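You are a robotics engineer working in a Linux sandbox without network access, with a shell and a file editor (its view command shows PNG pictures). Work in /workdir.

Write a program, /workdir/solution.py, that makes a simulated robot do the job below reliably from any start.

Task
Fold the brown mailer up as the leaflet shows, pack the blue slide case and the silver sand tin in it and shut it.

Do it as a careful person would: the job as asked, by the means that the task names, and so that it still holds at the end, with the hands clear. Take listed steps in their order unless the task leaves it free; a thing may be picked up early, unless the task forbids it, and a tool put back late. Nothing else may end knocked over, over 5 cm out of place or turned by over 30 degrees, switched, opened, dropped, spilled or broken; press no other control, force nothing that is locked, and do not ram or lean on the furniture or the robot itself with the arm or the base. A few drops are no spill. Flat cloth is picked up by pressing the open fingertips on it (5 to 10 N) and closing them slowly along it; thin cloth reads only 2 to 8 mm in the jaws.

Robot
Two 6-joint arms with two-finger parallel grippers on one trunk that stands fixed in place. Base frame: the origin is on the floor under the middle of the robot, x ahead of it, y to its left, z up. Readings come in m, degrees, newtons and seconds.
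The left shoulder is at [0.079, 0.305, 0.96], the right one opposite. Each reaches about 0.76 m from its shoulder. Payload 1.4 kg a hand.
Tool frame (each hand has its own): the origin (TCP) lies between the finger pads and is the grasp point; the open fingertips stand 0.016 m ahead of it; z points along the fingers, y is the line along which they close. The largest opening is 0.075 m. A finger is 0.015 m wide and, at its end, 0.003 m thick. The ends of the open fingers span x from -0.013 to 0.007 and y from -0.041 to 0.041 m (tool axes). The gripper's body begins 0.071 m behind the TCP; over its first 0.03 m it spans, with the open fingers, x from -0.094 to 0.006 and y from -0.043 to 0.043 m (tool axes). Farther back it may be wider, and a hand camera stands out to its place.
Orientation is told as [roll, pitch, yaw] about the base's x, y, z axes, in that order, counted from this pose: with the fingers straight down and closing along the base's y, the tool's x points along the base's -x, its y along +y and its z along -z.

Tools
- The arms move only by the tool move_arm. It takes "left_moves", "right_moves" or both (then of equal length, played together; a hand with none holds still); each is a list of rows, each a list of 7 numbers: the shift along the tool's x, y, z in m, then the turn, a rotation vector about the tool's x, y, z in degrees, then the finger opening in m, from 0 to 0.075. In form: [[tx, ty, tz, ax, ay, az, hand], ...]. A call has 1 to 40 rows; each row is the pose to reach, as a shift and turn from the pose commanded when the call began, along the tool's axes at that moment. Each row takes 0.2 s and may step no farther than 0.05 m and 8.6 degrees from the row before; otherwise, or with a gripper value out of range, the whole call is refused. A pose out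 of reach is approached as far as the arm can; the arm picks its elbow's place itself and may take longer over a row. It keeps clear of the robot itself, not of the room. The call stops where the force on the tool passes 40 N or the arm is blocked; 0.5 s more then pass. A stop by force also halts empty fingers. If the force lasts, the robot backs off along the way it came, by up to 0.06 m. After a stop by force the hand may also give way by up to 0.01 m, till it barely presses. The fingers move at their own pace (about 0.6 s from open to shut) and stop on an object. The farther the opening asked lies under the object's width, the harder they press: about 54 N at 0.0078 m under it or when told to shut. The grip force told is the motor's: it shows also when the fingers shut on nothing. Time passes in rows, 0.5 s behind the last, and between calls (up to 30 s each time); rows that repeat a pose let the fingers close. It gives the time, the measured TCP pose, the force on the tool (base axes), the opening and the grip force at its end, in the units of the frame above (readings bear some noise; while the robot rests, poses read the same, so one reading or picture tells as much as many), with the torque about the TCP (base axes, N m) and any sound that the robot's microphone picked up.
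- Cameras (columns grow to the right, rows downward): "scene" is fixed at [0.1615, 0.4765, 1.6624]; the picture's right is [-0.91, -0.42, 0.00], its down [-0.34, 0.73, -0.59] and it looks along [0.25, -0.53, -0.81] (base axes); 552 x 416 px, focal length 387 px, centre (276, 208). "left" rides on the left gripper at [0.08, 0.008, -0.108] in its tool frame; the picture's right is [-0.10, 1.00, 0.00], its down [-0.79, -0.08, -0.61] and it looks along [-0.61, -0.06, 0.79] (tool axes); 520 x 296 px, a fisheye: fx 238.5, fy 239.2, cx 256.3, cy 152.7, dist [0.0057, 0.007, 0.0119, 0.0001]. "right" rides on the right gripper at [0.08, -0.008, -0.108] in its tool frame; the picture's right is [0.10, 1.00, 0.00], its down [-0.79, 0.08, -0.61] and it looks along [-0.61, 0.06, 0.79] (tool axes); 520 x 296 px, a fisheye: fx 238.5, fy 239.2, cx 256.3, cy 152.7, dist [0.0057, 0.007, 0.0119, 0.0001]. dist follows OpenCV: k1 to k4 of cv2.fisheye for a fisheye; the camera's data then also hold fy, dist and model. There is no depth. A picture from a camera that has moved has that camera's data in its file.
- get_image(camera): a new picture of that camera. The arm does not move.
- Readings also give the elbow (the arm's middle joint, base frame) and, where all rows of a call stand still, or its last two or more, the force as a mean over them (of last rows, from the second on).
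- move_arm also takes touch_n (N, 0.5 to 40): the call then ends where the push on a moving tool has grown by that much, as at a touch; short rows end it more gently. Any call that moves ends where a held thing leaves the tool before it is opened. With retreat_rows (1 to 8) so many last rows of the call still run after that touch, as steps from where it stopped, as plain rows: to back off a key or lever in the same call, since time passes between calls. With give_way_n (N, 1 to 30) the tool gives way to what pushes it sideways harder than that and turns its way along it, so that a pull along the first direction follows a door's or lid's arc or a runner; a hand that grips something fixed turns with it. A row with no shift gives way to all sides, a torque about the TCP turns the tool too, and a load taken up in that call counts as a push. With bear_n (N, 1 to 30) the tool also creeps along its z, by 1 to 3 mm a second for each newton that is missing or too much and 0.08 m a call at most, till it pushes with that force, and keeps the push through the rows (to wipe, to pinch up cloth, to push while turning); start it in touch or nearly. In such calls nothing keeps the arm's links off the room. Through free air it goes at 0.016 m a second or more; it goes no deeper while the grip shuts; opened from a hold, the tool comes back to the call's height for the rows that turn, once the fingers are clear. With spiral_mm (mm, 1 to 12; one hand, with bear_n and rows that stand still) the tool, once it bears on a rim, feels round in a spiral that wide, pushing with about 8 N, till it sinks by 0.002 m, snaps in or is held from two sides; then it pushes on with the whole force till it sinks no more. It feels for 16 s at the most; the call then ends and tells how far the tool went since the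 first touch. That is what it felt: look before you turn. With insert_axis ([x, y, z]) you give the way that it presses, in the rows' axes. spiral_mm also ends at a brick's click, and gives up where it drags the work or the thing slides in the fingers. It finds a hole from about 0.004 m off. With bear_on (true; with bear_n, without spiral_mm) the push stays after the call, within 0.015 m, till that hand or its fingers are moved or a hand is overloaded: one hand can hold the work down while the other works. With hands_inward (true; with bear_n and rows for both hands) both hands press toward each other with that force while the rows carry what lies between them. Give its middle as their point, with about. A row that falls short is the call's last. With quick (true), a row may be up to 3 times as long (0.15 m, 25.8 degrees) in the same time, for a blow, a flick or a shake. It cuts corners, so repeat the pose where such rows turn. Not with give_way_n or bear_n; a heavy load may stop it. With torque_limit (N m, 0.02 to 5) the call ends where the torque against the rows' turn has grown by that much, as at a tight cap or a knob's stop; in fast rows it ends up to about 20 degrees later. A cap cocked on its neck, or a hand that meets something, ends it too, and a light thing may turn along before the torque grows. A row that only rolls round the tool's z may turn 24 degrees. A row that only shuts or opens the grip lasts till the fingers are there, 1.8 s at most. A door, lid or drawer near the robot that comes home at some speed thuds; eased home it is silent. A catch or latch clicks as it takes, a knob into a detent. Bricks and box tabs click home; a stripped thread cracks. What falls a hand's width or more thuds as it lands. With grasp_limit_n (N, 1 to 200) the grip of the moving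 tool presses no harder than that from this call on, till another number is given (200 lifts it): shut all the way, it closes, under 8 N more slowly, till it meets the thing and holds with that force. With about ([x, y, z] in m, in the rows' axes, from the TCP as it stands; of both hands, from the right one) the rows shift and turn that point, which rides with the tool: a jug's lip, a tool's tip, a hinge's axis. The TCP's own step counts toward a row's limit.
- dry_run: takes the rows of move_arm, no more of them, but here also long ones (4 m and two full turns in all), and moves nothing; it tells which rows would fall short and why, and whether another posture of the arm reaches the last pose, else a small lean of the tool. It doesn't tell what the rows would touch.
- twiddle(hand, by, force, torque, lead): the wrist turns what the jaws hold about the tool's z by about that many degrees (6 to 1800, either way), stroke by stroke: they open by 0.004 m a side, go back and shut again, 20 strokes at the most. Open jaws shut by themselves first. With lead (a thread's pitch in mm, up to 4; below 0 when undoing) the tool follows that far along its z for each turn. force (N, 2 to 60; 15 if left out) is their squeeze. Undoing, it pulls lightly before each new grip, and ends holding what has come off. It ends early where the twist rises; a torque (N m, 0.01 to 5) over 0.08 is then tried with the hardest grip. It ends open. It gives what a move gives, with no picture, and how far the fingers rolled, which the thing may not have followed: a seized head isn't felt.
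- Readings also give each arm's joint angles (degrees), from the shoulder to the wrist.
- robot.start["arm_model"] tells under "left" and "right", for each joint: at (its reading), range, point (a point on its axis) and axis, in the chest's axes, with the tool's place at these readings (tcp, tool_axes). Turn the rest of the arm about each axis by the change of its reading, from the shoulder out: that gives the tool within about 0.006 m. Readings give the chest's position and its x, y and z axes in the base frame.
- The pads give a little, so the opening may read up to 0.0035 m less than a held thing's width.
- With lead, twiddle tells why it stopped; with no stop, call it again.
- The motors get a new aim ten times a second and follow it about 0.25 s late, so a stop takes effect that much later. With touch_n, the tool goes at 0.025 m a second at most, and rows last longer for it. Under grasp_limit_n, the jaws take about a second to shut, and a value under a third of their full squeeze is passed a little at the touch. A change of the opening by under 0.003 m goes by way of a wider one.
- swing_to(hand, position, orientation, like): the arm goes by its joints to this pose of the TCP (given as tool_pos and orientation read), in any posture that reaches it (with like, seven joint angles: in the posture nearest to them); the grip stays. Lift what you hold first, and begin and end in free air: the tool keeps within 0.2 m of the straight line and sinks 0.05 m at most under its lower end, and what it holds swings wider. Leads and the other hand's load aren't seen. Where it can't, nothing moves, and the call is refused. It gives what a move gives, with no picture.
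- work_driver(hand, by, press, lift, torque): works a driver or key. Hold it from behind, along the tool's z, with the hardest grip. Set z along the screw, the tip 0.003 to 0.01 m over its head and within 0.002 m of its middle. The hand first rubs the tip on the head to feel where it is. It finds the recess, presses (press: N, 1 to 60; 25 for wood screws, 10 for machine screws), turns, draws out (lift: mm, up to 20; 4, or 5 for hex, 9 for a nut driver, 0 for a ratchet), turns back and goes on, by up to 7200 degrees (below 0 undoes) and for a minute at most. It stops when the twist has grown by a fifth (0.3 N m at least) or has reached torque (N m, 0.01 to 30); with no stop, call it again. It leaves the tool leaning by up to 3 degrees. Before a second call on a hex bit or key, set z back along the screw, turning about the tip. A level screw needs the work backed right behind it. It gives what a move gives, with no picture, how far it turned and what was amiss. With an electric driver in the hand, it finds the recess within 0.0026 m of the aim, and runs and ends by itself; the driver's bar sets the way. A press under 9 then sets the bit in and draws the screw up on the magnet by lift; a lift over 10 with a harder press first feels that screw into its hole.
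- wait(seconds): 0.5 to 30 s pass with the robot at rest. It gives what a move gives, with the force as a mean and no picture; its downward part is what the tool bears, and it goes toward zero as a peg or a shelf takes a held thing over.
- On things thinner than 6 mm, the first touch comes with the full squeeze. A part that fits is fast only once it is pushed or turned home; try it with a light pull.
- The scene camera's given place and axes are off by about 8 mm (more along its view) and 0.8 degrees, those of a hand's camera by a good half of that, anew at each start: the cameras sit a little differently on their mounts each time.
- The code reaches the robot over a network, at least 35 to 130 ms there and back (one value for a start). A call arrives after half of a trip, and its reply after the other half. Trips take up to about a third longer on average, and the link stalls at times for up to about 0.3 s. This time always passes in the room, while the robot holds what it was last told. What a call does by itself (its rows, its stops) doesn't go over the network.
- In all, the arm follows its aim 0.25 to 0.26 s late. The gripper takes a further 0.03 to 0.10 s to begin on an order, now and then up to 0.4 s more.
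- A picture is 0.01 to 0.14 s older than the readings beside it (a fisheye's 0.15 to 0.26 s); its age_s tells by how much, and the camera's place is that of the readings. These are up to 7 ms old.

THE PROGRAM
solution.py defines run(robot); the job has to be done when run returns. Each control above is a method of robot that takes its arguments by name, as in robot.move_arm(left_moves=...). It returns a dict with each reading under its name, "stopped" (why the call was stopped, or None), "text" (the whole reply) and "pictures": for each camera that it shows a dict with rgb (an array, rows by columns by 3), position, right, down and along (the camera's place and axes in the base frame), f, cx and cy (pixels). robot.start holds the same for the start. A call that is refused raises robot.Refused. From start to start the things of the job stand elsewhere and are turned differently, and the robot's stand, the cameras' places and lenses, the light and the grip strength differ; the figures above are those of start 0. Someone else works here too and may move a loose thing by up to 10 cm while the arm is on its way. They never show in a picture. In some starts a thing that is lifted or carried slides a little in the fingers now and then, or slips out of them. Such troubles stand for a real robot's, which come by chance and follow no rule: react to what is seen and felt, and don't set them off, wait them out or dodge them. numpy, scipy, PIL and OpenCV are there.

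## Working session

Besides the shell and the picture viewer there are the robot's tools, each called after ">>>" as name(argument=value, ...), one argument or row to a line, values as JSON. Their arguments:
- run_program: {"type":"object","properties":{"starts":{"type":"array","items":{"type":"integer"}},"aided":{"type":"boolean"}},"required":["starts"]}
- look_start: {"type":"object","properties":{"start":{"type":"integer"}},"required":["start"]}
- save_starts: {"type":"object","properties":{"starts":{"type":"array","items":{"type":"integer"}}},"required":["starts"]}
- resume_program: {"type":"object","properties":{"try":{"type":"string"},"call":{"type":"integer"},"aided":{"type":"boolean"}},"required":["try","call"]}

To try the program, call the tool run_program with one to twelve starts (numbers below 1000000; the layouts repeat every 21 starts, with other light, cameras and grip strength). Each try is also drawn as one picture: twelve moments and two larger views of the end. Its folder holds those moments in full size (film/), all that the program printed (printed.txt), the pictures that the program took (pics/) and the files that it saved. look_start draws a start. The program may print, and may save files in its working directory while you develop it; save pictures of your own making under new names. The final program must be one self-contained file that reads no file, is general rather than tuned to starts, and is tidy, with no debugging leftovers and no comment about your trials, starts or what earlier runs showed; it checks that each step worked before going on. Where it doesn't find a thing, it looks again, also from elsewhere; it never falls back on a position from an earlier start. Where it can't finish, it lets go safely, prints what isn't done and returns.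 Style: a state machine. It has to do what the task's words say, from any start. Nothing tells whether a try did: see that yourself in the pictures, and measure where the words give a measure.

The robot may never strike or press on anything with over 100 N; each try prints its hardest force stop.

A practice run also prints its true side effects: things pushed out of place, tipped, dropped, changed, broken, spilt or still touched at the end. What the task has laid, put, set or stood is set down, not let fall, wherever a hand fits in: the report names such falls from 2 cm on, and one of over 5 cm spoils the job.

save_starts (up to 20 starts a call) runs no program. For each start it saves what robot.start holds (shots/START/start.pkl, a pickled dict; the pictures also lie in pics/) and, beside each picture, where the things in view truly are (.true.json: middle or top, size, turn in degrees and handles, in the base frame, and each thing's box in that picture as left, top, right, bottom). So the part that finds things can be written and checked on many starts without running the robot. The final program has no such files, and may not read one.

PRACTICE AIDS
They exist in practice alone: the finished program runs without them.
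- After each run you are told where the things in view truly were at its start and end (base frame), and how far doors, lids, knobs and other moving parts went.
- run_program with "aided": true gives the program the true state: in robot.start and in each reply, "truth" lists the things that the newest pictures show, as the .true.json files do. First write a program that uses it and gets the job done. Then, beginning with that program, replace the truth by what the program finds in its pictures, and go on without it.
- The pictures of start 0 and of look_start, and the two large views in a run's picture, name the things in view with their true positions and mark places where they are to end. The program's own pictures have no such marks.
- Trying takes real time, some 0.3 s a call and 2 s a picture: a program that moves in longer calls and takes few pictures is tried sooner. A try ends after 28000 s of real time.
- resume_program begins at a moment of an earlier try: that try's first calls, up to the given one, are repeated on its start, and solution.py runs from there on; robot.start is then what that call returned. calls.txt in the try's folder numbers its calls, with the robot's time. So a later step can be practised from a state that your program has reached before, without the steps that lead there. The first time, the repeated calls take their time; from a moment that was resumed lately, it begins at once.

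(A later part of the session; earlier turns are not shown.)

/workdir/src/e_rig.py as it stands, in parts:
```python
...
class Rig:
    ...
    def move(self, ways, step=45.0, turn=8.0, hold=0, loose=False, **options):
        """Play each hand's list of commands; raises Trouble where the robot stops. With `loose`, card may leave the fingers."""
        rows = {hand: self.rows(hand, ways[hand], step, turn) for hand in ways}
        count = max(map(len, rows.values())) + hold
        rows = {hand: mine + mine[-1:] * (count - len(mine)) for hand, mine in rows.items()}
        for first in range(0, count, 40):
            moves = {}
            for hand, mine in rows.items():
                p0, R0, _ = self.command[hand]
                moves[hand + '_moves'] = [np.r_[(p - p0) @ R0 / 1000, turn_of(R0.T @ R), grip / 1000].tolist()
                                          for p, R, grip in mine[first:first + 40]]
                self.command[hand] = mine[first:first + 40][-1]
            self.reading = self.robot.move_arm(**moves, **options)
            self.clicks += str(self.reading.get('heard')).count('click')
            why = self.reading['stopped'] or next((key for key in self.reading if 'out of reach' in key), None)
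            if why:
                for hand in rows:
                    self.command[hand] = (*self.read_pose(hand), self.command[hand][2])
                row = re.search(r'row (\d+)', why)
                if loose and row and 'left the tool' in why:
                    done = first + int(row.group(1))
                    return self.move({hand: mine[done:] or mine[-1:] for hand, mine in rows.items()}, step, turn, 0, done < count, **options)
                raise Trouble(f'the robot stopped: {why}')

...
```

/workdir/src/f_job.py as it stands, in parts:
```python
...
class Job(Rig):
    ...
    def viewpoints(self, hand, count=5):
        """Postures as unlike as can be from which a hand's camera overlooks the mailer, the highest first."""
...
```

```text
truly, parts that move: brown mailer front wall turns from 90 (shut) to 0 (open) degrees: 0 at the start, 0 to 0.4 on the way, 0 at the end; brown mailer left front ear turns from 90 (shut) to 0 (open) degrees: -0 at the start, -0 to 0.5 on the way, 0.5 at the end; brown mailer right front ear turns from 90 (shut) to 0 (open) degrees: -0 at the start, -0 to 0.5 on the way, 0.5 at the end; brown mailer left outer wall turns from 90 (shut) to 0 (open) degrees: -0 at the start, -0 to 0.4 on the way, 0 at the end; brown mailer left wall top turns from 90 (shut) to 0 (open) degrees: 0 at the start, 0 to 0 on the way, -0 at the end; brown mailer left inner wall turns from 90 (shut) to 0 (open) degrees: 0 at the start, 0 to 0 on the way, -0 at the end; brown mailer right outer wall turns from 90 (shut) to 0 (open) degrees: -0 at the start, -0 to 0.3 on the way, 0.1 at the end; brown mailer right wall top turns from 90 (shut) to 0 (open) degrees: 0 at the start, -0.1 to 0 on the way, -0 at the end
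END 209 False {('lay_out',): 8, ('recover',): 8}

start 4: the program ran to its end; ended at 713 s after 319 calls; force stops 3, the hardest at 40 N; side effects: none; picture: runs/058_start4/film.png
truly, at the start (base frame, m): brown mailer middle [0.443, -0.036, 0.741], turned -56.0 degrees; blue slide case middle [0.455, 0.247, 0.749], turned -36.0 degrees; brown mailer inside top [0.446, -0.034, 0.743], turned -56.0 degrees; silver sand tin middle [0.408, -0.438, 0.749], turned 136.0 degrees; brown mailer right front ear middle [0.435, -0.174, 0.741], turned to -0.0 degrees (shut 90.0, open 0.0); brown mailer front wall middle [0.373, -0.084, 0.741], turned to 0.0 degrees (shut 90.0, open 0.0); brown mailer right outer wall middle [0.511, -0.135, 0.741], turned to -0.0 degrees (shut 90.0, open 0.0); brown mailer right wall top middle [0.53, -0.164, 0.741], turned to 0.0 degrees (shut 90.0, open 0.0); brown mailer left front ear middle [0.312, 0.006, 0.741], turned to -0.0 degrees (shut 90.0, open 0.0); brown mailer right inner wall middle [0.55, -0.192, 0.741], turned to 0.0 degrees (shut 90.0, open 0.0); brown mailer right back ear middle [0.574, -0.079, 0.741], turned to 0.0 degrees (shut 90.0, open 0.0); brown mailer left outer wall middle [0.375, 0.063, 0.741], turned to -0.0 degrees (shut 90.0, open 0.0); brown mailer back wall middle [0.514, 0.012, 0.741], turned to -0.0 degrees (shut 90.0, open 0.0); brown mailer left wall top middle [0.356, 0.092, 0.741], turned to 0.0 degrees (shut 90.0, open 0.0); brown mailer left back ear middle [0.451, 0.101, 0.741], turned to 0.0 degrees (shut 90.0, open 0.0); brown mailer left inner wall middle [0.336, 0.12, 0.741], turned to 0.0 degrees (shut 90.0, open 0.0)
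truly, at the end (base frame, m): brown mailer middle [0.271, -0.214, 0.741], turned -88.0 degrees; blue slide case middle [0.399, 0.398, 0.749], turned 0.0 degrees; brown mailer inside top [0.275, -0.214, 0.743], turned -88.0 degrees; silver sand tin middle [0.408, -0.438, 0.749], turned 136.0 degrees; brown mailer right lid wing middle [0.353, -0.312, 0.854], turned to 0.6 degrees (shut 90.0, open 0.0); brown mailer right inner wall middle [0.277, -0.403, 0.742], turned to 0.0 degrees (shut 90.0, open 0.0); brown mailer right back ear middle [0.311, -0.301, 0.776], turned to 82.3 degrees (shut 90.0, open 0.0); brown mailer right wall top middle [0.276, -0.369, 0.742], turned to 0.1 degrees (shut 90.0, open 0.0); brown mailer right front ear middle [0.244, -0.302, 0.771], turned to 86.4 degrees (shut 90.0, open 0.0); brown mailer right outer wall middle [0.275, -0.334, 0.741], turned to -0.0 degrees (shut 90.0, open 0.0); brown mailer tuck flap middle [0.36, -0.211, 0.933], turned to 14.7 degrees (shut 90.0, open 0.0); brown mailer lid middle [0.35, -0.212, 0.854], turned to 0.7 degrees (shut 90.0, open 0.0); brown mailer back wall middle [0.332, -0.212, 0.772], turned to 76.9 degrees (shut 90.0, open 0.0); brown mailer front wall middle [0.217, -0.216, 0.773], turned to 91.4 degrees (shut 90.0, open 0.0); brown mailer left lid wing middle [0.346, -0.111, 0.854], turned to 0.5 degrees (shut 90.0, open 0.0); brown mailer left back ear middle [0.328, -0.104, 0.771], turned to -1.1 degrees (shut 90.0, open 0.0)
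truly, parts that move: brown mailer right front ear turns from 90 (shut) to 0 (open) degrees: -0 at the start, -48.4 to 158.1 on the way, 86.4 at the end; brown mailer front wall turns from 90 (shut) to 0 (open) degrees: 0 at the start, 0 to 153.6 on the way, 91.4 at the end; brown mailer right outer wall turns from 90 (shut) to 0 (open) degrees: -0 at the start, -0.1 to 0.7 on the way, -0 at the end; brown mailer right wall top turns from 90 (shut) to 0 (open) degrees: 0 at the start, -0.1 to 0.2 on the way, 0.1 at the end; brown mailer left front ear turns from 90 (shut) to 0 (open) degrees: -0 at the start, -48.4 to 0.6 on the way, -25.7 at the end; brown mailer right inner wall turns from 90 (shut) to 0 (open) degrees: 0 at the start, -0.1 to 0.1 on the way, 0 at the end; brown mailer right back ear turns from 90 (shut) to 0 (open) degrees: 0 at the start, -4.7 to 151.8 on the way, 82.3 at the end; brown mailer left outer wall turns from 90 (shut) to 0 (open) degrees: -0 at the start, -0 to 0.8 on the way, 0.1 at the end
FAIL work 319 ValueError('max() iterable argument is empty')

start 5: the program ran to its end; ended at 516 s after 206 calls; force stops 8, the hardest at 47 N; side effects: none; picture: runs/058_start5/film.png
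truly, at the start (base frame, m): brown mailer middle [0.413, -0.179, 0.741], turned -22.0 degrees; blue slide case middle [0.596, 0.204, 0.749], turned -36.0 degrees; brown mailer inside top [0.415, -0.175, 0.743], turned -22.0 degrees; silver sand tin middle [0.311, -0.363, 0.749], turned -120.0 degrees; brown mailer left front ear middle [0.281, -0.216, 0.741], turned to -0.0 degrees (shut 90.0, open 0.0); brown mailer front wall middle [0.382, -0.258, 0.741], turned to 0.0 degrees (shut 90.0, open 0.0); brown mailer left outer wall middle [0.302, -0.134, 0.741], turned to -0.0 degrees (shut 90.0, open 0.0); brown mailer left wall top middle [0.27, -0.121, 0.741], turned to -0.0 degrees (shut 90.0, open 0.0); brown mailer left inner wall middle [0.238, -0.109, 0.741], turned to -0.0 degrees (shut 90.0, open 0.0); brown mailer right front ear middle [0.483, -0.297, 0.741], turned to -0.0 degrees (shut 90.0, open 0.0); brown mailer left back ear middle [0.344, -0.06, 0.741], turned to 0.0 degrees (shut 90.0, open 0.0); brown mailer back wall middle [0.445, -0.099, 0.741], turned to -0.0 degrees (shut 90.0, open 0.0); brown mailer right outer wall middle [0.525, -0.223, 0.741], turned to -0.0 degrees (shut 90.0, open 0.0); brown mailer right wall top middle [0.557, -0.236, 0.741], turned to 0.0 degrees (shut 90.0, open 0.0); brown mailer right back ear middle [0.546, -0.141, 0.741], turned to 0.0 degrees (shut 90.0, open 0.0); brown mailer left lid wing middle [0.383, 0.016, 0.741], turned to 0.0 degrees (shut 90.0, open 0.0)
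truly, at the end (base frame, m): brown mailer middle [0.427, -0.168, 0.742], turned -19.0 degrees; blue slide case middle [0.391, 0.401, 0.749], turned 0.0 degrees; brown mailer inside top [0.429, -0.164, 0.743], turned -19.0 degrees; silver sand tin middle [0.311, -0.363, 0.749], turned -120.0 degrees; brown mailer front wall middle [0.399, -0.248, 0.742], turned to 0.1 degrees (shut 90.0, open 0.0); brown mailer left front ear middle [0.297, -0.211, 0.742], turned to 1.0 degrees (shut 90.0, open 0.0); brown mailer right front ear middle [0.502, -0.283, 0.742], turned to 0.6 degrees (shut 90.0, open 0.0); brown mailer left outer wall middle [0.314, -0.128, 0.742], turned to 0.2 degrees (shut 90.0, open 0.0); brown mailer left wall top middle [0.281, -0.117, 0.742], turned to -0.1 degrees (shut 90.0, open 0.0); brown mailer left inner wall middle [0.249, -0.105, 0.742], turned to -0.0 degrees (shut 90.0, open 0.0); brown mailer right outer wall middle [0.54, -0.208, 0.742], turned to 0.1 degrees (shut 90.0, open 0.0); brown mailer right wall top middle [0.573, -0.219, 0.742], turned to -0.0 degrees (shut 90.0, open 0.0); brown mailer right inner wall middle [0.606, -0.23, 0.742], turned to -0.0 degrees (shut 90.0, open 0.0); brown mailer back wall middle [0.456, -0.087, 0.742], turned to -0.2 degrees (shut 90.0, open 0.0); brown mailer left back ear middle [0.352, -0.053, 0.742], turned to 0.3 degrees (shut 90.0, open 0.0); brown mailer right back ear middle [0.558, -0.125, 0.742], turned to 0.5 degrees (shut 90.0, open 0.0)
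truly, parts that move: brown mailer left front ear turns from 90 (shut) to 0 (open) degrees: -0 at the start, -0 to 1 on the way, 1 at the end; brown mailer front wall turns from 90 (shut) to 0 (open) degrees: 0 at the start, 0 to 0.3 on the way, 0.1 at the end; brown mailer left outer wall turns from 90 (shut) to 0 (open) degrees: -0 at the start, -0 to 0.3 on the way, 0.2 at the end; brown mailer left wall top turns from 90 (shut) to 0 (open) degrees: -0 at the start, -0.1 to -0 on the way, -0.1 at the end; brown mailer left inner wall turns from 90 (shut) to 0 (open) degrees: -0 at the start, -0 to -0 on the way, -0 at the end; brown mailer right front ear turns from 90 (shut) to 0 (open) degrees: -0 at the start, -0 to 0.6 on the way, 0.6 at the end; brown mailer left back ear turns from 90 (shut) to 0 (open) degrees: 0 at the start, 0 to 0.3 on the way, 0.3 at the end; brown mailer back wall turns from 90 (shut) to 0 (open) degrees: -0 at the start, -0.2 to -0 on the way, -0.2 at the end
END 206 False {('lay_out',): 8, ('recover',): 8}

start 7: the program ran to its end; ended at 825 s after 392 calls; force stops 0; side effects: none; picture: runs/058_start7/film.png
truly, at the start (base frame, m): brown mailer middle [0.545, 0.044, 0.741], turned 104.0 degrees; blue slide case middle [0.374, 0.221, 0.749], turned -115.0 degrees; brown mailer inside top [0.541, 0.043, 0.743], turned 104.0 degrees; silver sand tin middle [0.523, -0.263, 0.749], turned 55.0 degrees; brown mailer right inner wall middle [0.498, 0.227, 0.741], turned to 0.0 degrees (shut 90.0, open 0.0)
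truly, at the end (base frame, m): brown mailer middle [0.409, -0.084, 0.741], turned -77.0 degrees; blue slide case middle [0.404, -0.057, 0.752], turned -167.0 degrees; brown mailer inside top [0.413, -0.083, 0.743], turned -77.0 degrees; silver sand tin middle [0.417, -0.112, 0.752], turned 78.0 degrees; brown mailer right wall top middle [0.428, -0.167, 0.805], turned to 85.8 degrees (shut 90.0, open 0.0); brown mailer right lid wing middle [0.452, -0.16, 0.852], turned to 74.4 degrees (shut 90.0, open 0.0); brown mailer right outer wall middle [0.429, -0.17, 0.773], turned to 89.6 degrees (shut 90.0, open 0.0); brown mailer right inner wall middle [0.427, -0.163, 0.774], turned to 93.5 degrees (shut 90.0, open 0.0); brown mailer tuck flap middle [0.42, -0.082, 0.918], turned to 57.4 degrees (shut 90.0, open 0.0); brown mailer front wall middle [0.357, -0.096, 0.773], turned to 90.2 degrees (shut 90.0, open 0.0); brown mailer lid middle [0.455, -0.074, 0.856], turned to 12.6 degrees (shut 90.0, open 0.0); brown mailer back wall middle [0.463, -0.072, 0.773], turned to 87.9 degrees (shut 90.0, open 0.0); brown mailer left lid wing middle [0.416, -0.005, 0.852], turned to 94.7 degrees (shut 90.0, open 0.0); brown mailer left wall top middle [0.39, -0.001, 0.805], turned to 84.8 degrees (shut 90.0, open 0.0)
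truly, parts that move: brown mailer right inner wall turns from 90 (shut) to 0 (open) degrees: 0 at the start, -0.1 to 109.6 on the way, 93.5 at the end; brown mailer right wall top turns from 90 (shut) to 0 (open) degrees: 0 at the start, -0.1 to 99.1 on the way, 85.8 at the end; brown mailer right back ear turns from 90 (shut) to 0 (open) degrees: 0 at the start, -4.4 to 155.1 on the way, 89.5 at the end; brown mailer right lid wing turns from 90 (shut) to 0 (open) degrees: 0 at the start, 0 to 171.2 on the way, 74.4 at the end; brown mailer right outer wall turns from 90 (shut) to 0 (open) degrees: -0 at the start, -0.1 to 90.4 on the way, 89.6 at the end; brown mailer right front ear turns from 90 (shut) to 0 (open) degrees: -0 at the start, -31.6 to 159.3 on the way, 89.5 at the end; brown mailer left lid wing turns from 90 (shut) to 0 (open) degrees: 0 at the start, -5.7 to 172 on the way, 94.7 at the end; brown mailer left back ear turns from 90 (shut) to 0 (open) degrees: 0 at the start, -4.4 to 144.5 on the way, 89.5 at the end
FAIL work 392 ValueError('max() iterable argument is empty')

start 9: the program ran to its end; ended at 190 s after 76 calls; force stops 1, the hardest at 40 N; side effects: sample mailer left inner is still touched; picture: runs/058_start9/film.png
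truly, at the start (base frame, m): brown mailer middle [0.444, -0.044, 0.741], turned 66.0 degrees; blue slide case middle [0.322, 0.365, 0.749], turned -61.0 degrees; brown mailer inside top [0.44, -0.042, 0.743], turned 66.0 degrees; silver sand tin middle [0.454, -0.308, 0.749], turned -150.0 degrees; brown mailer right lid wing middle [0.329, 0.116, 0.741], turned to 0.0 degrees (shut 90.0, open 0.0); brown mailer lid middle [0.289, 0.025, 0.741], turned to -0.0 degrees (shut 90.0, open 0.0); brown mailer right back ear middle [0.411, 0.09, 0.741], turned to 0.0 degrees (shut 90.0, open 0.0); brown mailer tuck flap middle [0.215, 0.057, 0.741], turned to -0.0 degrees (shut 90.0, open 0.0); brown mailer back wall middle [0.366, -0.009, 0.741], turned to -0.0 degrees (shut 90.0, open 0.0); brown mailer right outer wall middle [0.492, 0.066, 0.741], turned to -0.0 degrees (shut 90.0, open 0.0); brown mailer right wall top middle [0.506, 0.098, 0.741], turned to 0.0 degrees (shut 90.0, open 0.0); brown mailer left lid wing middle [0.248, -0.067, 0.741], turned to 0.0 degrees (shut 90.0, open 0.0); brown mailer right inner wall middle [0.52, 0.13, 0.741], turned to 0.0 degrees (shut 90.0, open 0.0); brown mailer left back ear middle [0.323, -0.109, 0.741], turned to 0.0 degrees (shut 90.0, open 0.0); brown mailer right front ear middle [0.565, 0.022, 0.741], turned to -0.0 degrees (shut 90.0, open 0.0); brown mailer left outer wall middle [0.396, -0.153, 0.741], turned to -0.0 degrees (shut 90.0, open 0.0)
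truly, at the end (base frame, m): brown mailer middle [0.347, -0.393, 0.806], turned 13.0 degrees; blue slide case middle [0.322, 0.365, 0.749], turned -61.0 degrees; brown mailer inside top [0.346, -0.389, 0.807], turned 13.0 degrees; silver sand tin middle [0.454, -0.308, 0.749], turned -150.0 degrees; brown mailer left outer wall middle [0.235, -0.419, 0.84], turned to 1.7 degrees (shut 90.0, open 0.0); brown mailer left front ear middle [0.266, -0.498, 0.845], turned to 0.6 degrees (shut 90.0, open 0.0); brown mailer left wall top middle [0.203, -0.426, 0.851], turned to 1.6 degrees (shut 90.0, open 0.0); brown mailer front wall middle [0.368, -0.476, 0.814], turned to 0.3 degrees (shut 90.0, open 0.0); brown mailer left inner wall middle [0.171, -0.433, 0.863], turned to 0.6 degrees (shut 90.0, open 0.0); brown mailer left back ear middle [0.224, -0.336, 0.827], turned to 0.5 degrees (shut 90.0, open 0.0); brown mailer back wall middle [0.325, -0.311, 0.796], turned to -1.8 degrees (shut 90.0, open 0.0); brown mailer left lid wing middle [0.21, -0.252, 0.812], turned to 0.3 degrees (shut 90.0, open 0.0); brown mailer right front ear middle [0.47, -0.451, 0.784], turned to 1.2 degrees (shut 90.0, open 0.0); brown mailer right outer wall middle [0.46, -0.368, 0.773], turned to 2.2 degrees (shut 90.0, open 0.0); brown mailer lid middle [0.304, -0.231, 0.784], turned to -1.5 degrees (shut 90.0, open 0.0); brown mailer right back ear middle [0.428, -0.289, 0.766], turned to 1.2 degrees (shut 90.0, open 0.0)
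truly, parts that move: brown mailer right lid wing turns from 90 (shut) to 0 (open) degrees: 0 at the start, 0 to 1.3 on the way, 1.3 at the end; brown mailer lid turns from 90 (shut) to 0 (open) degrees: -0 at the start, -1.6 to 0.2 on the way, -1.5 at the end; brown mailer right back ear turns from 90 (shut) to 0 (open) degrees: 0 at the start, 0 to 1.4 on the way, 1.2 at the end; brown mailer tuck flap turns from 90 (shut) to 0 (open) degrees: -0 at the start, -0 to -0 on the way, -0 at the end; brown mailer back wall turns from 90 (shut) to 0 (open) degrees: -0 at the start, -1.8 to -0 on the way, -1.8 at the end; brown mailer right outer wall turns from 90 (shut) to 0 (open) degrees: -0 at the start, -0 to 2.2 on the way, 2.2 at the end; brown mailer right wall top turns from 90 (shut) to 0 (open) degrees: 0 at the start, 0 to 1.6 on the way, 1.6 at the end; brown mailer left lid wing turns from 90 (shut) to 0 (open) degrees: 0 at the start, 0 to 0.4 on the way, 0.3 at the end
FAIL work 76 ValueError('max() iterable argument is empty')

start 10: the program ran to its end; ended at 519 s after 215 calls; force stops 8, the hardest at 52 N; side effects: none; picture: runs/058_start10/film.png
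truly, at the start (base frame, m): brown mailer middle [0.354, -0.154, 0.741], turned -75.0 degrees; blue slide case middle [0.545, 0.114, 0.749], turned -104.0 degrees; brown mailer inside top [0.358, -0.153, 0.743], turned -75.0 degrees; silver sand tin middle [0.569, -0.321, 0.749], turned -105.0 degrees; brown mailer right front ear middle [0.302, -0.281, 0.741], turned to -0.0 degrees (shut 90.0, open 0.0); brown mailer front wall middle [0.272, -0.177, 0.741], turned to 0.0 degrees (shut 90.0, open 0.0); brown mailer right outer wall middle [0.386, -0.27, 0.741], turned to -0.0 degrees (shut 90.0, open 0.0); brown mailer right wall top middle [0.395, -0.303, 0.741], turned to 0.0 degrees (shut 90.0, open 0.0); brown mailer right inner wall middle [0.404, -0.336, 0.741], turned to 0.0 degrees (shut 90.0, open 0.0); brown mailer right back ear middle [0.464, -0.236, 0.741], turned to 0.0 degrees (shut 90.0, open 0.0); brown mailer left front ear middle [0.244, -0.071, 0.741], turned to -0.0 degrees (shut 90.0, open 0.0); brown mailer back wall middle [0.437, -0.131, 0.741], turned to -0.0 degrees (shut 90.0, open 0.0); brown mailer left outer wall middle [0.322, -0.038, 0.741], turned to -0.0 degrees (shut 90.0, open 0.0); brown mailer left wall top middle [0.313, -0.005, 0.741], turned to 0.0 degrees (shut 90.0, open 0.0); brown mailer right lid wing middle [0.544, -0.205, 0.741], turned to 0.0 degrees (shut 90.0, open 0.0); brown mailer left back ear middle [0.406, -0.027, 0.741], turned to 0.0 degrees (shut 90.0, open 0.0)
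truly, at the end (base frame, m): brown mailer middle [0.37, -0.148, 0.742], turned -71.0 degrees; blue slide case middle [0.409, 0.391, 0.749], turned -1.0 degrees; brown mailer inside top [0.374, -0.147, 0.743], turned -71.0 degrees; silver sand tin middle [0.402, -0.443, 0.749], turned -13.0 degrees; brown mailer right front ear middle [0.325, -0.278, 0.742], turned to 0.3 degrees (shut 90.0, open 0.0); brown mailer right inner wall middle [0.43, -0.327, 0.742], turned to -0.0 degrees (shut 90.0, open 0.0); brown mailer right wall top middle [0.42, -0.295, 0.742], turned to -0.0 degrees (shut 90.0, open 0.0); brown mailer right outer wall middle [0.409, -0.262, 0.742], turned to 0.2 degrees (shut 90.0, open 0.0); brown mailer front wall middle [0.29, -0.175, 0.742], turned to 0.3 degrees (shut 90.0, open 0.0); brown mailer right back ear middle [0.485, -0.224, 0.742], turned to 0.3 degrees (shut 90.0, open 0.0); brown mailer back wall middle [0.452, -0.121, 0.742], turned to -0.0 degrees (shut 90.0, open 0.0); brown mailer right lid wing middle [0.563, -0.189, 0.742], turned to 0.2 degrees (shut 90.0, open 0.0); brown mailer left front ear middle [0.256, -0.072, 0.742], turned to 0.0 degrees (shut 90.0, open 0.0); brown mailer left outer wall middle [0.332, -0.034, 0.742], turned to 0.3 degrees (shut 90.0, open 0.0); brown mailer left inner wall middle [0.31, 0.031, 0.742], turned to 0.2 degrees (shut 90.0, open 0.0); brown mailer lid middle [0.531, -0.094, 0.742], turned to 0.0 degrees (shut 90.0, open 0.0)
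truly, parts that move: brown mailer right front ear turns from 90 (shut) to 0 (open) degrees: -0 at the start, -0 to 0.3 on the way, 0.3 at the end; brown mailer front wall turns from 90 (shut) to 0 (open) degrees: 0 at the start, 0 to 0.4 on the way, 0.3 at the end; brown mailer right outer wall turns from 90 (shut) to 0 (open) degrees: -0 at the start, -0 to 0.3 on the way, 0.2 at the end; brown mailer right wall top turns from 90 (shut) to 0 (open) degrees: 0 at the start, 0 to 0 on the way, -0 at the end; brown mailer right inner wall turns from 90 (shut) to 0 (open) degrees: 0 at the start, 0 to 0 on the way, -0 at the end; brown mailer right back ear turns from 90 (shut) to 0 (open) degrees: 0 at the start, 0 to 0.4 on the way, 0.3 at the end; brown mailer left front ear turns from 90 (shut) to 0 (open) degrees: -0 at the start, -0 to -0 on the way, 0 at the end; brown mailer back wall turns from 90 (shut) to 0 (open) degrees: -0 at the start, -0.1 to -0 on the way, -0 at the end
END 215 False {('lay_out',): 8, ('recover',): 8}

start 11: the program ran to its end; ended at 522 s after 210 calls; force stops 8, the hardest at 46 N; side effects: none; picture: runs/058_start11/film.png
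truly, at the start (base frame, m): brown mailer middle [0.429, -0.02, 0.741], turned 38.0 degrees; blue slide case middle [0.523, 0.198, 0.749], turned 64.0 degrees; brown mailer inside top [0.426, -0.017, 0.743], turned 38.0 degrees; silver sand tin middle [0.467, -0.368, 0.749], turned -49.0 degrees; brown mailer tuck flap middle [0.276, 0.177, 0.741], turned to -0.0 degrees (shut 90.0, open 0.0); brown mailer right lid wing middle [0.404, 0.175, 0.741], turned to 0.0 degrees (shut 90.0, open 0.0); brown mailer left inner wall middle [0.28, -0.136, 0.741], turned to -0.0 degrees (shut 90.0, open 0.0); brown mailer left front ear middle [0.395, -0.153, 0.741], turned to -0.0 degrees (shut 90.0, open 0.0); brown mailer lid middle [0.325, 0.114, 0.741], turned to -0.0 degrees (shut 90.0, open 0.0); brown mailer left wall top middle [0.307, -0.115, 0.741], turned to -0.0 degrees (shut 90.0, open 0.0); brown mailer left outer wall middle [0.334, -0.094, 0.741], turned to -0.0 degrees (shut 90.0, open 0.0)
truly, at the end (base frame, m): brown mailer middle [0.438, -0.042, 0.742], turned 25.0 degrees; blue slide case middle [0.404, 0.406, 0.749], turned 1.0 degrees; brown mailer inside top [0.437, -0.038, 0.743], turned 25.0 degrees; silver sand tin middle [0.467, -0.368, 0.749], turned -49.0 degrees; brown mailer tuck flap middle [0.332, 0.183, 0.742], turned to 0.1 degrees (shut 90.0, open 0.0); brown mailer left front ear middle [0.376, -0.165, 0.742], turned to 0.4 degrees (shut 90.0, open 0.0); brown mailer left inner wall middle [0.268, -0.123, 0.742], turned to -0.0 degrees (shut 90.0, open 0.0); brown mailer left wall top middle [0.299, -0.108, 0.742], turned to -0.0 degrees (shut 90.0, open 0.0); brown mailer right lid wing middle [0.456, 0.154, 0.742], turned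 to 0.5 degrees (shut 90.0, open 0.0); brown mailer lid middle [0.366, 0.111, 0.742], turned to 0.0 degrees (shut 90.0, open 0.0); brown mailer left outer wall middle [0.33, -0.093, 0.742], turned to 0.0 degrees (shut 90.0, open 0.0); brown mailer front wall middle [0.475, -0.119, 0.742], turned to 0.1 degrees (shut 90.0, open 0.0); brown mailer left lid wing middle [0.275, 0.068, 0.742], turned to 0.7 degrees (shut 90.0, open 0.0); brown mailer right back ear middle [0.501, 0.08, 0.742], turned to 0.6 degrees (shut 90.0, open 0.0); brown mailer back wall middle [0.402, 0.035, 0.742], turned to -0.1 degrees (shut 90.0, open 0.0); brown mailer left back ear middle [0.304, -0.013, 0.742], turned to 1.2 degrees (shut 90.0, open 0.0)
truly, parts that move: brown mailer tuck flap turns from 90 (shut) to 0 (open) degrees: -0 at the start, -0 to 0.1 on the way, 0.1 at the end; brown mailer right lid wing turns from 90 (shut) to 0 (open) degrees: 0 at the start, 0 to 0.5 on the way, 0.5 at the end; brown mailer left inner wall turns from 90 (shut) to 0 (open) degrees: -0 at the start, -0 to -0 on the way, -0 at the end; brown mailer left front ear turns from 90 (shut) to 0 (open) degrees: -0 at the start, -0 to 0.4 on the way, 0.4 at the end; brown mailer lid turns from 90 (shut) to 0 (open) degrees: -0 at the start, -0 to 0.2 on the way, 0 at the end; brown mailer left wall top turns from 90 (shut) to 0 (open) degrees: -0 at the start, -0 to -0 on the way, -0 at the end; brown mailer left outer wall turns from 90 (shut) to 0 (open) degrees: -0 at the start, -0 to 0.3 on the way, 0 at the end; brown mailer front wall turns from 90 (shut) to 0 (open) degrees: 0 at the start, 0 to 0.1 on the way, 0.1 at the end
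END 210 False {('lay_out',): 8, ('recover',): 8}

start 12: the program ran to its end; ended at 773 s after 351 calls; force stops 0; side effects: none; picture: runs/058_start12/film.png
truly, at the start (base frame, m): brown mailer middle [0.379, 0.081, 0.741], turned 147.0 degrees; blue slide case middle [0.349, 0.341, 0.749], turned -100.0 degrees; brown mailer inside top [0.377, 0.078, 0.743], turned 147.0 degrees; silver sand tin middle [0.364, -0.244, 0.749], turned -71.0 degrees; brown mailer right front ear middle [0.334, 0.211, 0.741], turned to -0.0 degrees (shut 90.0, open 0.0); brown mailer left lid wing middle [0.37, -0.116, 0.741], turned to 0.0 degrees (shut 90.0, open 0.0); brown mailer lid middle [0.286, -0.061, 0.741], turned to -0.0 degrees (shut 90.0, open 0.0); brown mailer tuck flap middle [0.242, -0.128, 0.741], turned to -0.0 degrees (shut 90.0, open 0.0); brown mailer right outer wall middle [0.278, 0.147, 0.741], turned to -0.0 degrees (shut 90.0, open 0.0); brown mailer right wall top middle [0.249, 0.166, 0.741], turned to -0.0 degrees (shut 90.0, open 0.0); brown mailer front wall middle [0.425, 0.153, 0.741], turned to 0.0 degrees (shut 90.0, open 0.0); brown mailer back wall middle [0.332, 0.01, 0.741], turned to -0.0 degrees (shut 90.0, open 0.0); brown mailer left back ear middle [0.424, -0.049, 0.741], turned to 0.0 degrees (shut 90.0, open 0.0); brown mailer right inner wall middle [0.22, 0.185, 0.741], turned to 0.0 degrees (shut 90.0, open 0.0); brown mailer right lid wing middle [0.202, -0.006, 0.741], turned to 0.0 degrees (shut 90.0, open 0.0); brown mailer right back ear middle [0.242, 0.07, 0.741], turned to 0.0 degrees (shut 90.0, open 0.0)
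truly, at the end (base frame, m): brown mailer middle [0.408, -0.013, 0.741], turned -80.0 degrees; blue slide case middle [0.407, 0.017, 0.752], turned -169.0 degrees; brown mailer inside top [0.412, -0.012, 0.743], turned -80.0 degrees; silver sand tin middle [0.413, -0.041, 0.752], turned -54.0 degrees; brown mailer right wall top middle [0.424, -0.096, 0.805], turned to 89.3 degrees (shut 90.0, open 0.0); brown mailer right lid wing middle [0.437, -0.084, 0.848], turned to 94.5 degrees (shut 90.0, open 0.0); brown mailer right outer wall middle [0.424, -0.1, 0.773], turned to 89.6 degrees (shut 90.0, open 0.0); brown mailer left lid wing middle [0.41, 0.064, 0.848], turned to 94.4 degrees (shut 90.0, open 0.0); brown mailer right inner wall middle [0.423, -0.093, 0.774], turned to 90.1 degrees (shut 90.0, open 0.0); brown mailer left wall top middle [0.393, 0.071, 0.805], turned to 85.1 degrees (shut 90.0, open 0.0); brown mailer left outer wall middle [0.392, 0.074, 0.773], turned to 89.6 degrees (shut 90.0, open 0.0); brown mailer left inner wall middle [0.393, 0.067, 0.774], turned to 94.2 degrees (shut 90.0, open 0.0); brown mailer tuck flap middle [0.403, -0.014, 0.909], turned to 65.8 degrees (shut 90.0, open 0.0); brown mailer front wall middle [0.355, -0.022, 0.773], turned to 90.0 degrees (shut 90.0, open 0.0); brown mailer lid middle [0.445, -0.006, 0.855], turned to 15.4 degrees (shut 90.0, open 0.0)
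truly, parts that move: brown mailer right front ear turns from 90 (shut) to 0 (open) degrees: -0 at the start, -60.1 to 157.8 on the way, 89.5 at the end; brown mailer left lid wing turns from 90 (shut) to 0 (open) degrees: 0 at the start, -3.3 to 172 on the way, 94.4 at the end; brown mailer lid turns from 90 (shut) to 0 (open) degrees: -0 at the start, -6.7 to 33.4 on the way, 15.4 at the end; brown mailer tuck flap turns from 90 (shut) to 0 (open) degrees: -0 at the start, -0 to 122.5 on the way, 65.8 at the end; brown mailer right outer wall turns from 90 (shut) to 0 (open) degrees: -0 at the start, -0 to 90.4 on the way, 89.6 at the end; brown mailer right wall top turns from 90 (shut) to 0 (open) degrees: -0 at the start, -0 to 99 on the way, 89.3 at the end; brown mailer front wall turns from 90 (shut) to 0 (open) degrees: 0 at the start, 0 to 157 on the way, 90 at the end; brown mailer back wall turns from 90 (shut) to 0 (open) degrees: -0 at the start, -0.2 to 137.4 on the way, 91.1 at the end
FAIL work 351 ValueError('max() iterable argument is empty')

start 13: the program ran to its end; ended at 492 s after 204 calls; force stops 8, the hardest at 54 N; side effects: none; picture: runs/058_start13/film.png
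truly, at the start (base frame, m): brown mailer middle [0.376, -0.113, 0.741], turned -78.0 degrees; blue slide case middle [0.445, 0.155, 0.749], turned -163.0 degrees; brown mailer inside top [0.38, -0.112, 0.743], turned -78.0 degrees; silver sand tin middle [0.474, -0.366, 0.749], turned 21.0 degrees; brown mailer right inner wall middle [0.416, -0.298, 0.741], turned to 0.0 degrees (shut 90.0, open 0.0); brown mailer left inner wall middle [0.335, 0.071, 0.741], turned to 0.0 degrees (shut 90.0, open 0.0); brown mailer right front ear middle [0.317, -0.237, 0.741], turned to -0.0 degrees (shut 90.0, open 0.0); brown mailer right wall top middle [0.409, -0.265, 0.741], turned to 0.0 degrees (shut 90.0, open 0.0); brown mailer right outer wall middle [0.401, -0.23, 0.741], turned to -0.0 degrees (shut 90.0, open 0.0); brown mailer left wall top middle [0.343, 0.038, 0.741], turned to 0.0 degrees (shut 90.0, open 0.0)
truly, at the end (base frame, m): brown mailer middle [0.401, -0.101, 0.742], turned -66.0 degrees; blue slide case middle [0.407, 0.395, 0.749], turned 179.0 degrees; brown mailer inside top [0.405, -0.099, 0.743], turned -66.0 degrees; silver sand tin middle [0.474, -0.366, 0.749], turned 21.0 degrees; brown mailer right front ear middle [0.369, -0.234, 0.742], turned to 0.4 degrees (shut 90.0, open 0.0); brown mailer right inner wall middle [0.479, -0.273, 0.742], turned to -0.0 degrees (shut 90.0, open 0.0); brown mailer right wall top middle [0.465, -0.242, 0.742], turned to -0.0 degrees (shut 90.0, open 0.0); brown mailer right outer wall middle [0.45, -0.21, 0.742], turned to 0.1 degrees (shut 90.0, open 0.0); brown mailer front wall middle [0.324, -0.135, 0.742], turned to 0.2 degrees (shut 90.0, open 0.0); brown mailer right back ear middle [0.523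, -0.166, 0.742], turned to 0.4 degrees (shut 90.0, open 0.0); brown mailer left inner wall middle [0.324, 0.072, 0.742], turned to -0.0 degrees (shut 90.0, open 0.0); brown mailer left front ear middle [0.28, -0.036, 0.742], turned to 0.5 degrees (shut 90.0, open 0.0); brown mailer back wall middle [0.48, -0.066, 0.742], turned to -0.0 degrees (shut 90.0, open 0.0); brown mailer left wall top middle [0.338, 0.041, 0.742], turned to -0.0 degrees (shut 90.0, open 0.0)
truly, parts that move: brown mailer right inner wall turns from 90 (shut) to 0 (open) degrees: 0 at the start, 0 to 0 on the way, -0 at the end; brown mailer left inner wall turns from 90 (shut) to 0 (open) degrees: 0 at the start, 0 to 0 on the way, -0 at the end; brown mailer right front ear turns from 90 (shut) to 0 (open) degrees: -0 at the start, -0 to 0.4 on the way, 0.4 at the end; brown mailer right wall top turns from 90 (shut) to 0 (open) degrees: 0 at the start, -0.1 to 0 on the way, -0 at the end; brown mailer right outer wall turns from 90 (shut) to 0 (open) degrees: -0 at the start, -0 to 0.2 on the way, 0.1 at the end; brown mailer left wall top turns from 90 (shut) to 0 (open) degrees: 0 at the start, -0.1 to 0 on the way, -0 at the end; brown mailer right back ear turns from 90 (shut) to 0 (open) degrees: 0 at the start, 0 to 0.4 on the way, 0.4 at the end; brown mailer front wall turns from 90 (shut) to 0 (open) degrees: 0 at the start, 0 to 0.6 on the way, 0.2 at the end
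END 204 False {('lay_out',): 8, ('recover',): 8}

start 14: the program ran to its end; ended at 497 s after 231 calls; force stops 8, the hardest at 40 N; side effects: none; picture: runs/058_start14/film.png
truly, at the start (base frame, m): brown mailer middle [0.417, -0.004, 0.741], turned -84.0 degrees; blue slide case middle [0.497, 0.274, 0.749], turned 174.0 degrees; brown mailer inside top [0.421, -0.004, 0.743], turned -84.0 degrees; silver sand tin middle [0.624, -0.222, 0.749], turned -44.0 degrees; brown mailer right inner wall middle [0.437, -0.192, 0.741], turned to 0.0 degrees (shut 90.0, open 0.0); brown mailer left inner wall middle [0.397, 0.184, 0.741], turned to 0.0 degrees (shut 90.0, open 0.0); brown mailer right wall top middle [0.434, -0.158, 0.741], turned to 0.0 degrees (shut 90.0, open 0.0); brown mailer left wall top middle [0.4, 0.15, 0.741], turned to 0.0 degrees (shut 90.0, open 0.0); brown mailer right front ear middle [0.345, -0.122, 0.741], turned to -0.0 degrees (shut 90.0, open 0.0)
truly, at the end (base frame, m): brown mailer middle [0.43, -0.004, 0.742], turned -55.0 degrees; blue slide case middle [0.406, 0.396, 0.749], turned 179.0 degrees; brown mailer inside top [0.433, -0.001, 0.743], turned -55.0 degrees; silver sand tin middle [0.405, -0.401, 0.749], turned -52.0 degrees; brown mailer left inner wall middle [0.322, 0.152, 0.742], turned to -0.0 degrees (shut 90.0, open 0.0); brown mailer left wall top middle [0.342, 0.124, 0.742], turned to -0.0 degrees (shut 90.0, open 0.0); brown mailer right front ear middle [0.423, -0.141, 0.742], turned to 0.8 degrees (shut 90.0, open 0.0); brown mailer left back ear middle [0.437, 0.134, 0.742], turned to 0.1 degrees (shut 90.0, open 0.0); brown mailer left lid wing middle [0.512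, 0.175, 0.742], turned to 0.3 degrees (shut 90.0, open 0.0); brown mailer left outer wall middle [0.361, 0.095, 0.742], turned to 0.1 degrees (shut 90.0, open 0.0); brown mailer right inner wall middle [0.538, -0.159, 0.742], turned to -0.0 degrees (shut 90.0, open 0.0); brown mailer right wall top middle [0.518, -0.131, 0.742], turned to -0.1 degrees (shut 90.0, open 0.0); brown mailer front wall middle [0.36, -0.052, 0.742], turned to 0.0 degrees (shut 90.0, open 0.0); brown mailer right outer wall middle [0.498, -0.102, 0.742], turned to 0.1 degrees (shut 90.0, open 0.0); brown mailer left front ear middle [0.299, 0.038, 0.742], turned to 0.5 degrees (shut 90.0, open 0.0)
truly, parts that move: brown mailer right inner wall turns from 90 (shut) to 0 (open) degrees: 0 at the start, -0.1 to 0 on the way, -0 at the end; brown mailer left inner wall turns from 90 (shut) to 0 (open) degrees: 0 at the start, 0 to 0 on the way, -0 at the end; brown mailer right wall top turns from 90 (shut) to 0 (open) degrees: 0 at the start, -0.1 to 0 on the way, -0.1 at the end; brown mailer left wall top turns from 90 (shut) to 0 (open) degrees: 0 at the start, -0.1 to 0 on the way, -0 at the end; brown mailer right front ear turns from 90 (shut) to 0 (open) degrees: -0 at the start, -0 to 0.8 on the way, 0.8 at the end; brown mailer left outer wall turns from 90 (shut) to 0 (open) degrees: -0 at the start, -0 to 0.2 on the way, 0.1 at the end; brown mailer left front ear turns from 90 (shut) to 0 (open) degrees: -0 at the start, -0 to 0.5 on the way, 0.5 at the end; brown mailer left back ear turns from 90 (shut) to 0 (open) degrees: 0 at the start, 0 to 0.5 on the way, 0.1 at the end
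END 231 False {('lay_out',): 8, ('recover',): 8}
```

```bash
cd /workdir; for d in $(ls -dv runs/058*); do echo "== $d $(grep CHECKPOINT $d/log.txt | tail -1 | cut -d' ' -f5-)"; grep -E 'TROUBLE|CHECKPOINT' $d/log.txt | sed -E 's/CHECKPOINT ([^ ]*) .*/\1/; s/ \| box.*//; s/the robot stopped: //' | cut -c1-90 | tr '\n' ' ' | cut -c1-900; echo; done
```

```text
== runs/058_start0 t=550 cpu=36 wall=894
27lay_out 35 TROUBLE stopped in row 11 (left hand): the held thing left the tool; the commanded pose 47lay_out 68 TROUBLE stopped in row 3 (right hand): the force on the tool passed its limit at 40 N ( 82lay_out 101lay_out 115lay_out 128lay_out 143scoop_tuck 158raise_walls 187 TROUBLE the crease "front" stands at only -0 degrees 199raise_walls 228 TROUBLE the crease "front" stands at only 0 degrees 240raise_walls 269 TROUBLE the crease "front" stands at only 1 degrees 281raise_walls work 

== runs/058_start1 t=774 cpu=40 wall=1405
27lay_out 56lay_out 69lay_out 82lay_out 95lay_out 110scoop_tuck 125raise_walls 163turn_box 173build_side_1 216build_side_-1 258pack_silversandtin 273pack_blueslidecase 289fold_wing_1 307fold_wing_-1 325bend_tuck 342close 370turn_box 371 TROUBLE the left arm does not reach [ 30. -54. 104.] 

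== runs/058_start2 t=494 cpu=21 wall=691
27lay_out 49 TROUBLE stopped in row 3 (left hand): the force on the tool passed its limit at 40 N (t 63lay_out 70 TROUBLE stopped in row 3 (left hand): the force on the tool passed its limit at 40 N (t 84lay_out 91 TROUBLE stopped in row 3 (left hand): the force on the tool passed its limit at 40 N (t 105lay_out 112 TROUBLE stopped in row 3 (left hand): the force on the tool passed its limit at 40 N ( 126lay_out 132 TROUBLE stopped in row 3 (left hand): the force on the tool passed its limit at 43 N ( 146lay_out 151 TROUBLE stopped in row 4 (left hand): the force on the tool passed its limit at 40 N ( 165lay_out 172 TROUBLE stopped in row 3 (left hand): the force on the tool passed its limit at 40 N ( 186lay_out 193 TROUBLE stopped in row 3 (left hand): the force on the tool passed its limit at 40 N ( 207lay_out work 

== runs/058_start4 t=696 cpu=63 wall=1099
32lay_out 50 TROUBLE stopped in row 3 (right hand): the force on the tool passed its limit at 40 N ( 64lay_out 71 TROUBLE stopped in row 3 (right hand): the force on the tool passed its limit at 40 N ( 85lay_out 92 TROUBLE stopped in row 3 (right hand): the force on the tool passed its limit at 40 N ( 106lay_out 122lay_out 135lay_out 148lay_out 161lay_out 176scoop_tuck 191raise_walls 229turn_box 239build_side_1 261 TROUBLE the back wall is not between the fingers 275build_side_1 287 TROUBLE the back wall is not between the fingers 299turn_box 301 TROUBLE left hand out of reach, approached as far as the arm can 311turn_box 312 TROUBLE the left arm does not reach [ 30. -54. 104.] 

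== runs/058_start5 t=516 cpu=21 wall=715
27lay_out 51 TROUBLE stopped in row 3 (right hand): the force on the tool passed its limit at 40 N ( 65lay_out 71 TROUBLE stopped in row 3 (right hand): the force on the tool passed its limit at 40 N ( 85lay_out 91 TROUBLE stopped in row 3 (right hand): the force on the tool passed its limit at 40 N ( 105lay_out 111 TROUBLE stopped in row 3 (right hand): the force on the tool passed its limit at 40 N  125lay_out 131 TROUBLE stopped in row 3 (right hand): the force on the tool passed its limit at 44 N  145lay_out 150 TROUBLE stopped in row 7 (right hand): the force on the tool passed its limit at 44 N  164lay_out 170 TROUBLE stopped in row 3 (right hand): the force on the tool passed its limit at 47 N  184lay_out 190 TROUBLE stopped in row 2 (right hand): the force on the tool passed its limit at 45 N  204lay_out work 

== runs/058_start7 t=815 cpu=62 wall=1504
38lay_out 84lay_out 98lay_out 111lay_out 126scoop_tuck 141raise_walls 179turn_box 189build_side_1 236build_side_-1 278pack_silversandtin 294pack_blueslidecase 309fold_wing_1 327fold_wing_-1 345bend_tuck 361close 387turn_box 388 TROUBLE the left arm does not reach [ 30. -54. 104.] 

== runs/058_start9 t=129 cpu=9 wall=230
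27lay_out 37 TROUBLE right hand out of reach, approached as far as the arm can 51lay_out 72 TROUBLE the silver sand tin is not in sight 

== runs/058_start10 t=519 cpu=22 wall=712
27lay_out 49 TROUBLE stopped in row 3 (right hand): the force on the tool passed its limit at 40 N ( 63lay_out 69 TROUBLE stopped in row 3 (right hand): the force on the tool passed its limit at 41 N ( 83lay_out 103 TROUBLE stopped in row 3 (right hand): the force on the tool passed its limit at 40 N  117lay_out 123 TROUBLE stopped in row 3 (right hand): the force on the tool passed its limit at 40 N  137lay_out 142 TROUBLE stopped in row 6 (right hand): the force on the tool passed its limit at 45 N  156lay_out 161 TROUBLE stopped in row 7 (right hand): the force on the tool passed its limit at 45 N  175lay_out 180 TROUBLE stopped in row 7 (right hand): the force on the tool passed its limit at 52 N  194lay_out 199 TROUBLE stopped in row 7 (right hand): the force on the tool passed its limit at 45 N  213lay_out work 

== runs/058_start11 t=522 cpu=20 wall=736
27lay_out 49 TROUBLE stopped in row 3 (left hand): the force on the tool passed its limit at 40 N (t 63lay_out 70 TROUBLE stopped in row 3 (left hand): the force on the tool passed its limit at 43 N (t 84lay_out 91 TROUBLE stopped in row 2 (left hand): the force on the tool passed its limit at 46 N (t 105lay_out 111 TROUBLE stopped in row 3 (left hand): the force on the tool passed its limit at 42 N ( 125lay_out 132 TROUBLE stopped in row 2 (left hand): the force on the tool passed its limit at 43 N ( 146lay_out 153 TROUBLE stopped in row 2 (left hand): the force on the tool passed its limit at 43 N ( 167lay_out 173 TROUBLE stopped in row 3 (left hand): the force on the tool passed its limit at 41 N ( 187lay_out 194 TROUBLE stopped in row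 3 (left hand): the force on the tool passed its limit at 43 N ( 208lay_out work 

== runs/058_start12 t=749 cpu=37 wall=1386
27lay_out 55lay_out 68lay_out 83scoop_tuck 98raise_walls 137turn_box 147build_side_1 192build_side_-1 233pack_silversandtin 247pack_blueslidecase 265fold_wing_1 283fold_wing_-1 301bend_tuck 318close 344close 347 TROUBLE the mailer is not where it was 

== runs/058_start13 t=492 cpu=21 wall=690
27lay_out 48 TROUBLE stopped in row 3 (right hand): the force on the tool passed its limit at 40 N ( 62lay_out 68 TROUBLE stopped in row 3 (right hand): the force on the tool passed its limit at 40 N ( 82lay_out 88 TROUBLE stopped in row 3 (right hand): the force on the tool passed its limit at 40 N ( 102lay_out 108 TROUBLE stopped in row 3 (right hand): the force on the tool passed its limit at 40 N  122lay_out 128 TROUBLE stopped in row 3 (right hand): the force on the tool passed its limit at 42 N  142lay_out 148 TROUBLE stopped in row 3 (right hand): the force on the tool passed its limit at 54 N  162lay_out 168 TROUBLE stopped in row 3 (right hand): the force on the tool passed its limit at 42 N  182lay_out 188 TROUBLE stopped in row 3 (right hand): the force on the tool passed its limit at 40 N  202lay_out work 

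== runs/058_start14 t=497 cpu=23 wall=733
27lay_out 67 TROUBLE stopped in row 2 (right hand): the force on the tool passed its limit at 40 N ( 81lay_out 88 TROUBLE stopped in row 2 (right hand): the force on the tool passed its limit at 40 N ( 102lay_out 110 TROUBLE stopped in row 3 (right hand): the force on the tool passed its limit at 40 N  124lay_out 131 TROUBLE stopped in row 3 (right hand): the force on the tool passed its limit at 40 N  145lay_out 152 TROUBLE stopped in row 3 (right hand): the force on the tool passed its limit at 40 N  166lay_out 173 TROUBLE stopped in row 3 (right hand): the force on the tool passed its limit at 40 N  187lay_out 194 TROUBLE stopped in row 3 (right hand): the force on the tool passed its limit at 40 N  208lay_out 215 TROUBLE stopped in row 3 (right hand): the force on the tool passed its limit at 40 N  229lay_out work 
```

```bash
cd /workdir
for s in 5 13 11 12; do echo == $s; grep -E '^[0-9]+ (pressed|drag|lagging|TROUBLE)' runs/058_start$s/log.txt | head -5 | sed 's/ w0.0//g; s/| box err/|/; s/  */ /g' | cut -c1-175; done; echo; grep -E '^[0-9]+ (drag|lagging)' runs/058_start12/log.txt | sed -n 5,8p | sed 's/ w0.0//g; s/| box err/|/; s/  */ /g' | cut -c1-175
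```

```text
== 5
50 pressed L[-14.3 119.5 2.8] F[ 0.7 0.1 -10. ] w0.3 R[ 19.4 -68.8 4.1] F[ 1.7 1.5 -14.5] | 12 -2 0.6 
51 TROUBLE the robot stopped: stopped in row 3 (right hand): the force on the tool passed its limit at 40 N (the readings are from after the stop); the commanded pose is now t
70 pressed L[-34. 133.1 1.2] F[ 4.2 -1.5 -15.2] w0.2 R[ 9.7 -67.2 1.7] F[ 2.1 1.4 -13.4] w0.1 | 7 -1 0.3 
71 TROUBLE the robot stopped: stopped in row 3 (right hand): the force on the tool passed its limit at 40 N (the readings are from after the stop); the commanded pose is now t
90 pressed L[-34.2 158.3 0.3] F[ 3.5 -1.3 -15. ] w0.1 R[ 9.5 -39.4 2. ] F[ 1.7 0.8 -12.4] | 7 -0 0.5 
== 13
47 pressed L[-58. 104.6 2.4] F[ 0.1 0. -9.1] w0.1 R[ 56.1 -49.5 1.7] F[ 0.2 0.6 -9.4] | -2 -2 0.5 
48 TROUBLE the robot stopped: stopped in row 3 (right hand): the force on the tool passed its limit at 40 N (the readings are from after the stop); the commanded pose is now t
67 pressed L[-72.2 99.7 0.5] F[ 2.8 1.1 -13.1] R[ 60.6 -49.6 2.8] F[ -0.5 3.6 -17. ] | -3 -3 0.3 
68 TROUBLE the robot stopped: stopped in row 3 (right hand): the force on the tool passed its limit at 40 N (the readings are from after the stop); the commanded pose is now t
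87 pressed L[-72.7 123.3 -0.7] F[ 2.8 1.1 -13. ] R[ 56.4 -26.7 1.9] F[ -0. 2.2 -13. ] | -2 -2 0.2 
== 11
46 pressed L[ 27.2 123.2 3.1] F[ 0.6 -1.2 -12.2] R[-30.6 -59.9 2.4] F[ 1. -0.1 -10.3] w0.3 | -7 -4 -0.3 
47 drag [-15.7, 3.6, 28.1] [4.0, 4.5, 15.2] L[ 35.3 117.1 3.2] F[ 6.5 -6.3 -16.8] R[-37.5 -63. -0.2] F[-6.9 -0. -4.3] w0.3 | -8 0 1.7 
48 drag [-11.7, 3.0, 23.4] [5.4, 3.1, 16.3] L[52.5 98.1 3.5] F[ 6.2 -5.7 -15. ] R[-48.5 -67.1 0.3] F[-6.7 2.1 -4.6] w0.3 | -7 12 9.7 
49 TROUBLE the robot stopped: stopped in row 3 (left hand): the force on the tool passed its limit at 40 N (the readings are from after the stop); the commanded pose is now th
68 pressed L[ 19.2 127.2 2.2] F[ 0.6 -1.2 -11.5] w0.2 R[-34.2 -61.7 -0. ] F[ 3.9 0.3 -14. ] w0.1 | -6 -5 -0.6 
== 12
45 pressed L[ 28.4 -62. 4.5] F[ -2. -0. -14.6] R[-26. 123.2 3.2] F[ -0.5 -1.9 -12.7] | -4 2 -0.5 
46 drag [-0.8, 5.0, 13.7] [-12.5, 0.5, 22.6] L[ 17.5 -56.8 5.8] F[-1.9 3.6 -8.6] R[-50.2 119.7 3.1] F[ -6. -3. -13.] | 9 3 -3.5 
47 drag [0.0, 4.8, 11.2] [-11.6, 0.8, 19.8] L[ 10. -49.2 6.4] F[-1.5 3.4 -8. ] R[-81.3 110.3 3. ] F[ -6.5 -3.7 -13.3] | 24 9 -10.5 
48 drag [2.5, 3.8, 10.1] [-11.2, -1.6, 21.0] L[ 1.2 -37.8 6.3] F[-0.3 3. -5.5] R[-117.1 96.9 3.5] F[ -5.8 -3.7 -12.2] | 44 13 -18.5 
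49 drag [0.0, 2.9, 7.3] [-10.4, -1.3, 17.3] L[ -4. -30.6 6.5] F[-0.7 2.4 -6.3] R[-139.6 86.1 4. ] F[ -5.4 -3.7 -11.6] | 55 17 -23.5 

49 lagging L[ -4. -30.6 6.5] F[-0.7 2.4 -6.3] R[-139.6 86.1 4. ] F[ -5.4 -3.7 -11.6] | 55 17 -23.5 
50 lagging L[ -2.7 -31.2 5.3] F[ 2.2 1.5 -4.5] R[-139.8 85.9 4. ] F[ -5.3 -3.6 -11.4] | 55 17 -23.5 
51 dragged L[ 23.8 -53.2 4.7] F[ 3.4 -1.4 -5.1] R[-27. 121.6 3.9] F[ -6.6 -0.2 -11.2] | 13 11 10.0 
61 drag [5.4, 2.2, 10.0] [-10.0, -0.9, 15.9] L[ 26. -57.2 4.1] F[ 4.2 2.7 -8.9] R[ -6.6 133.2 3.5] F[-4.3 -0.3 -9.1] | -11 -1 -1.9 
```

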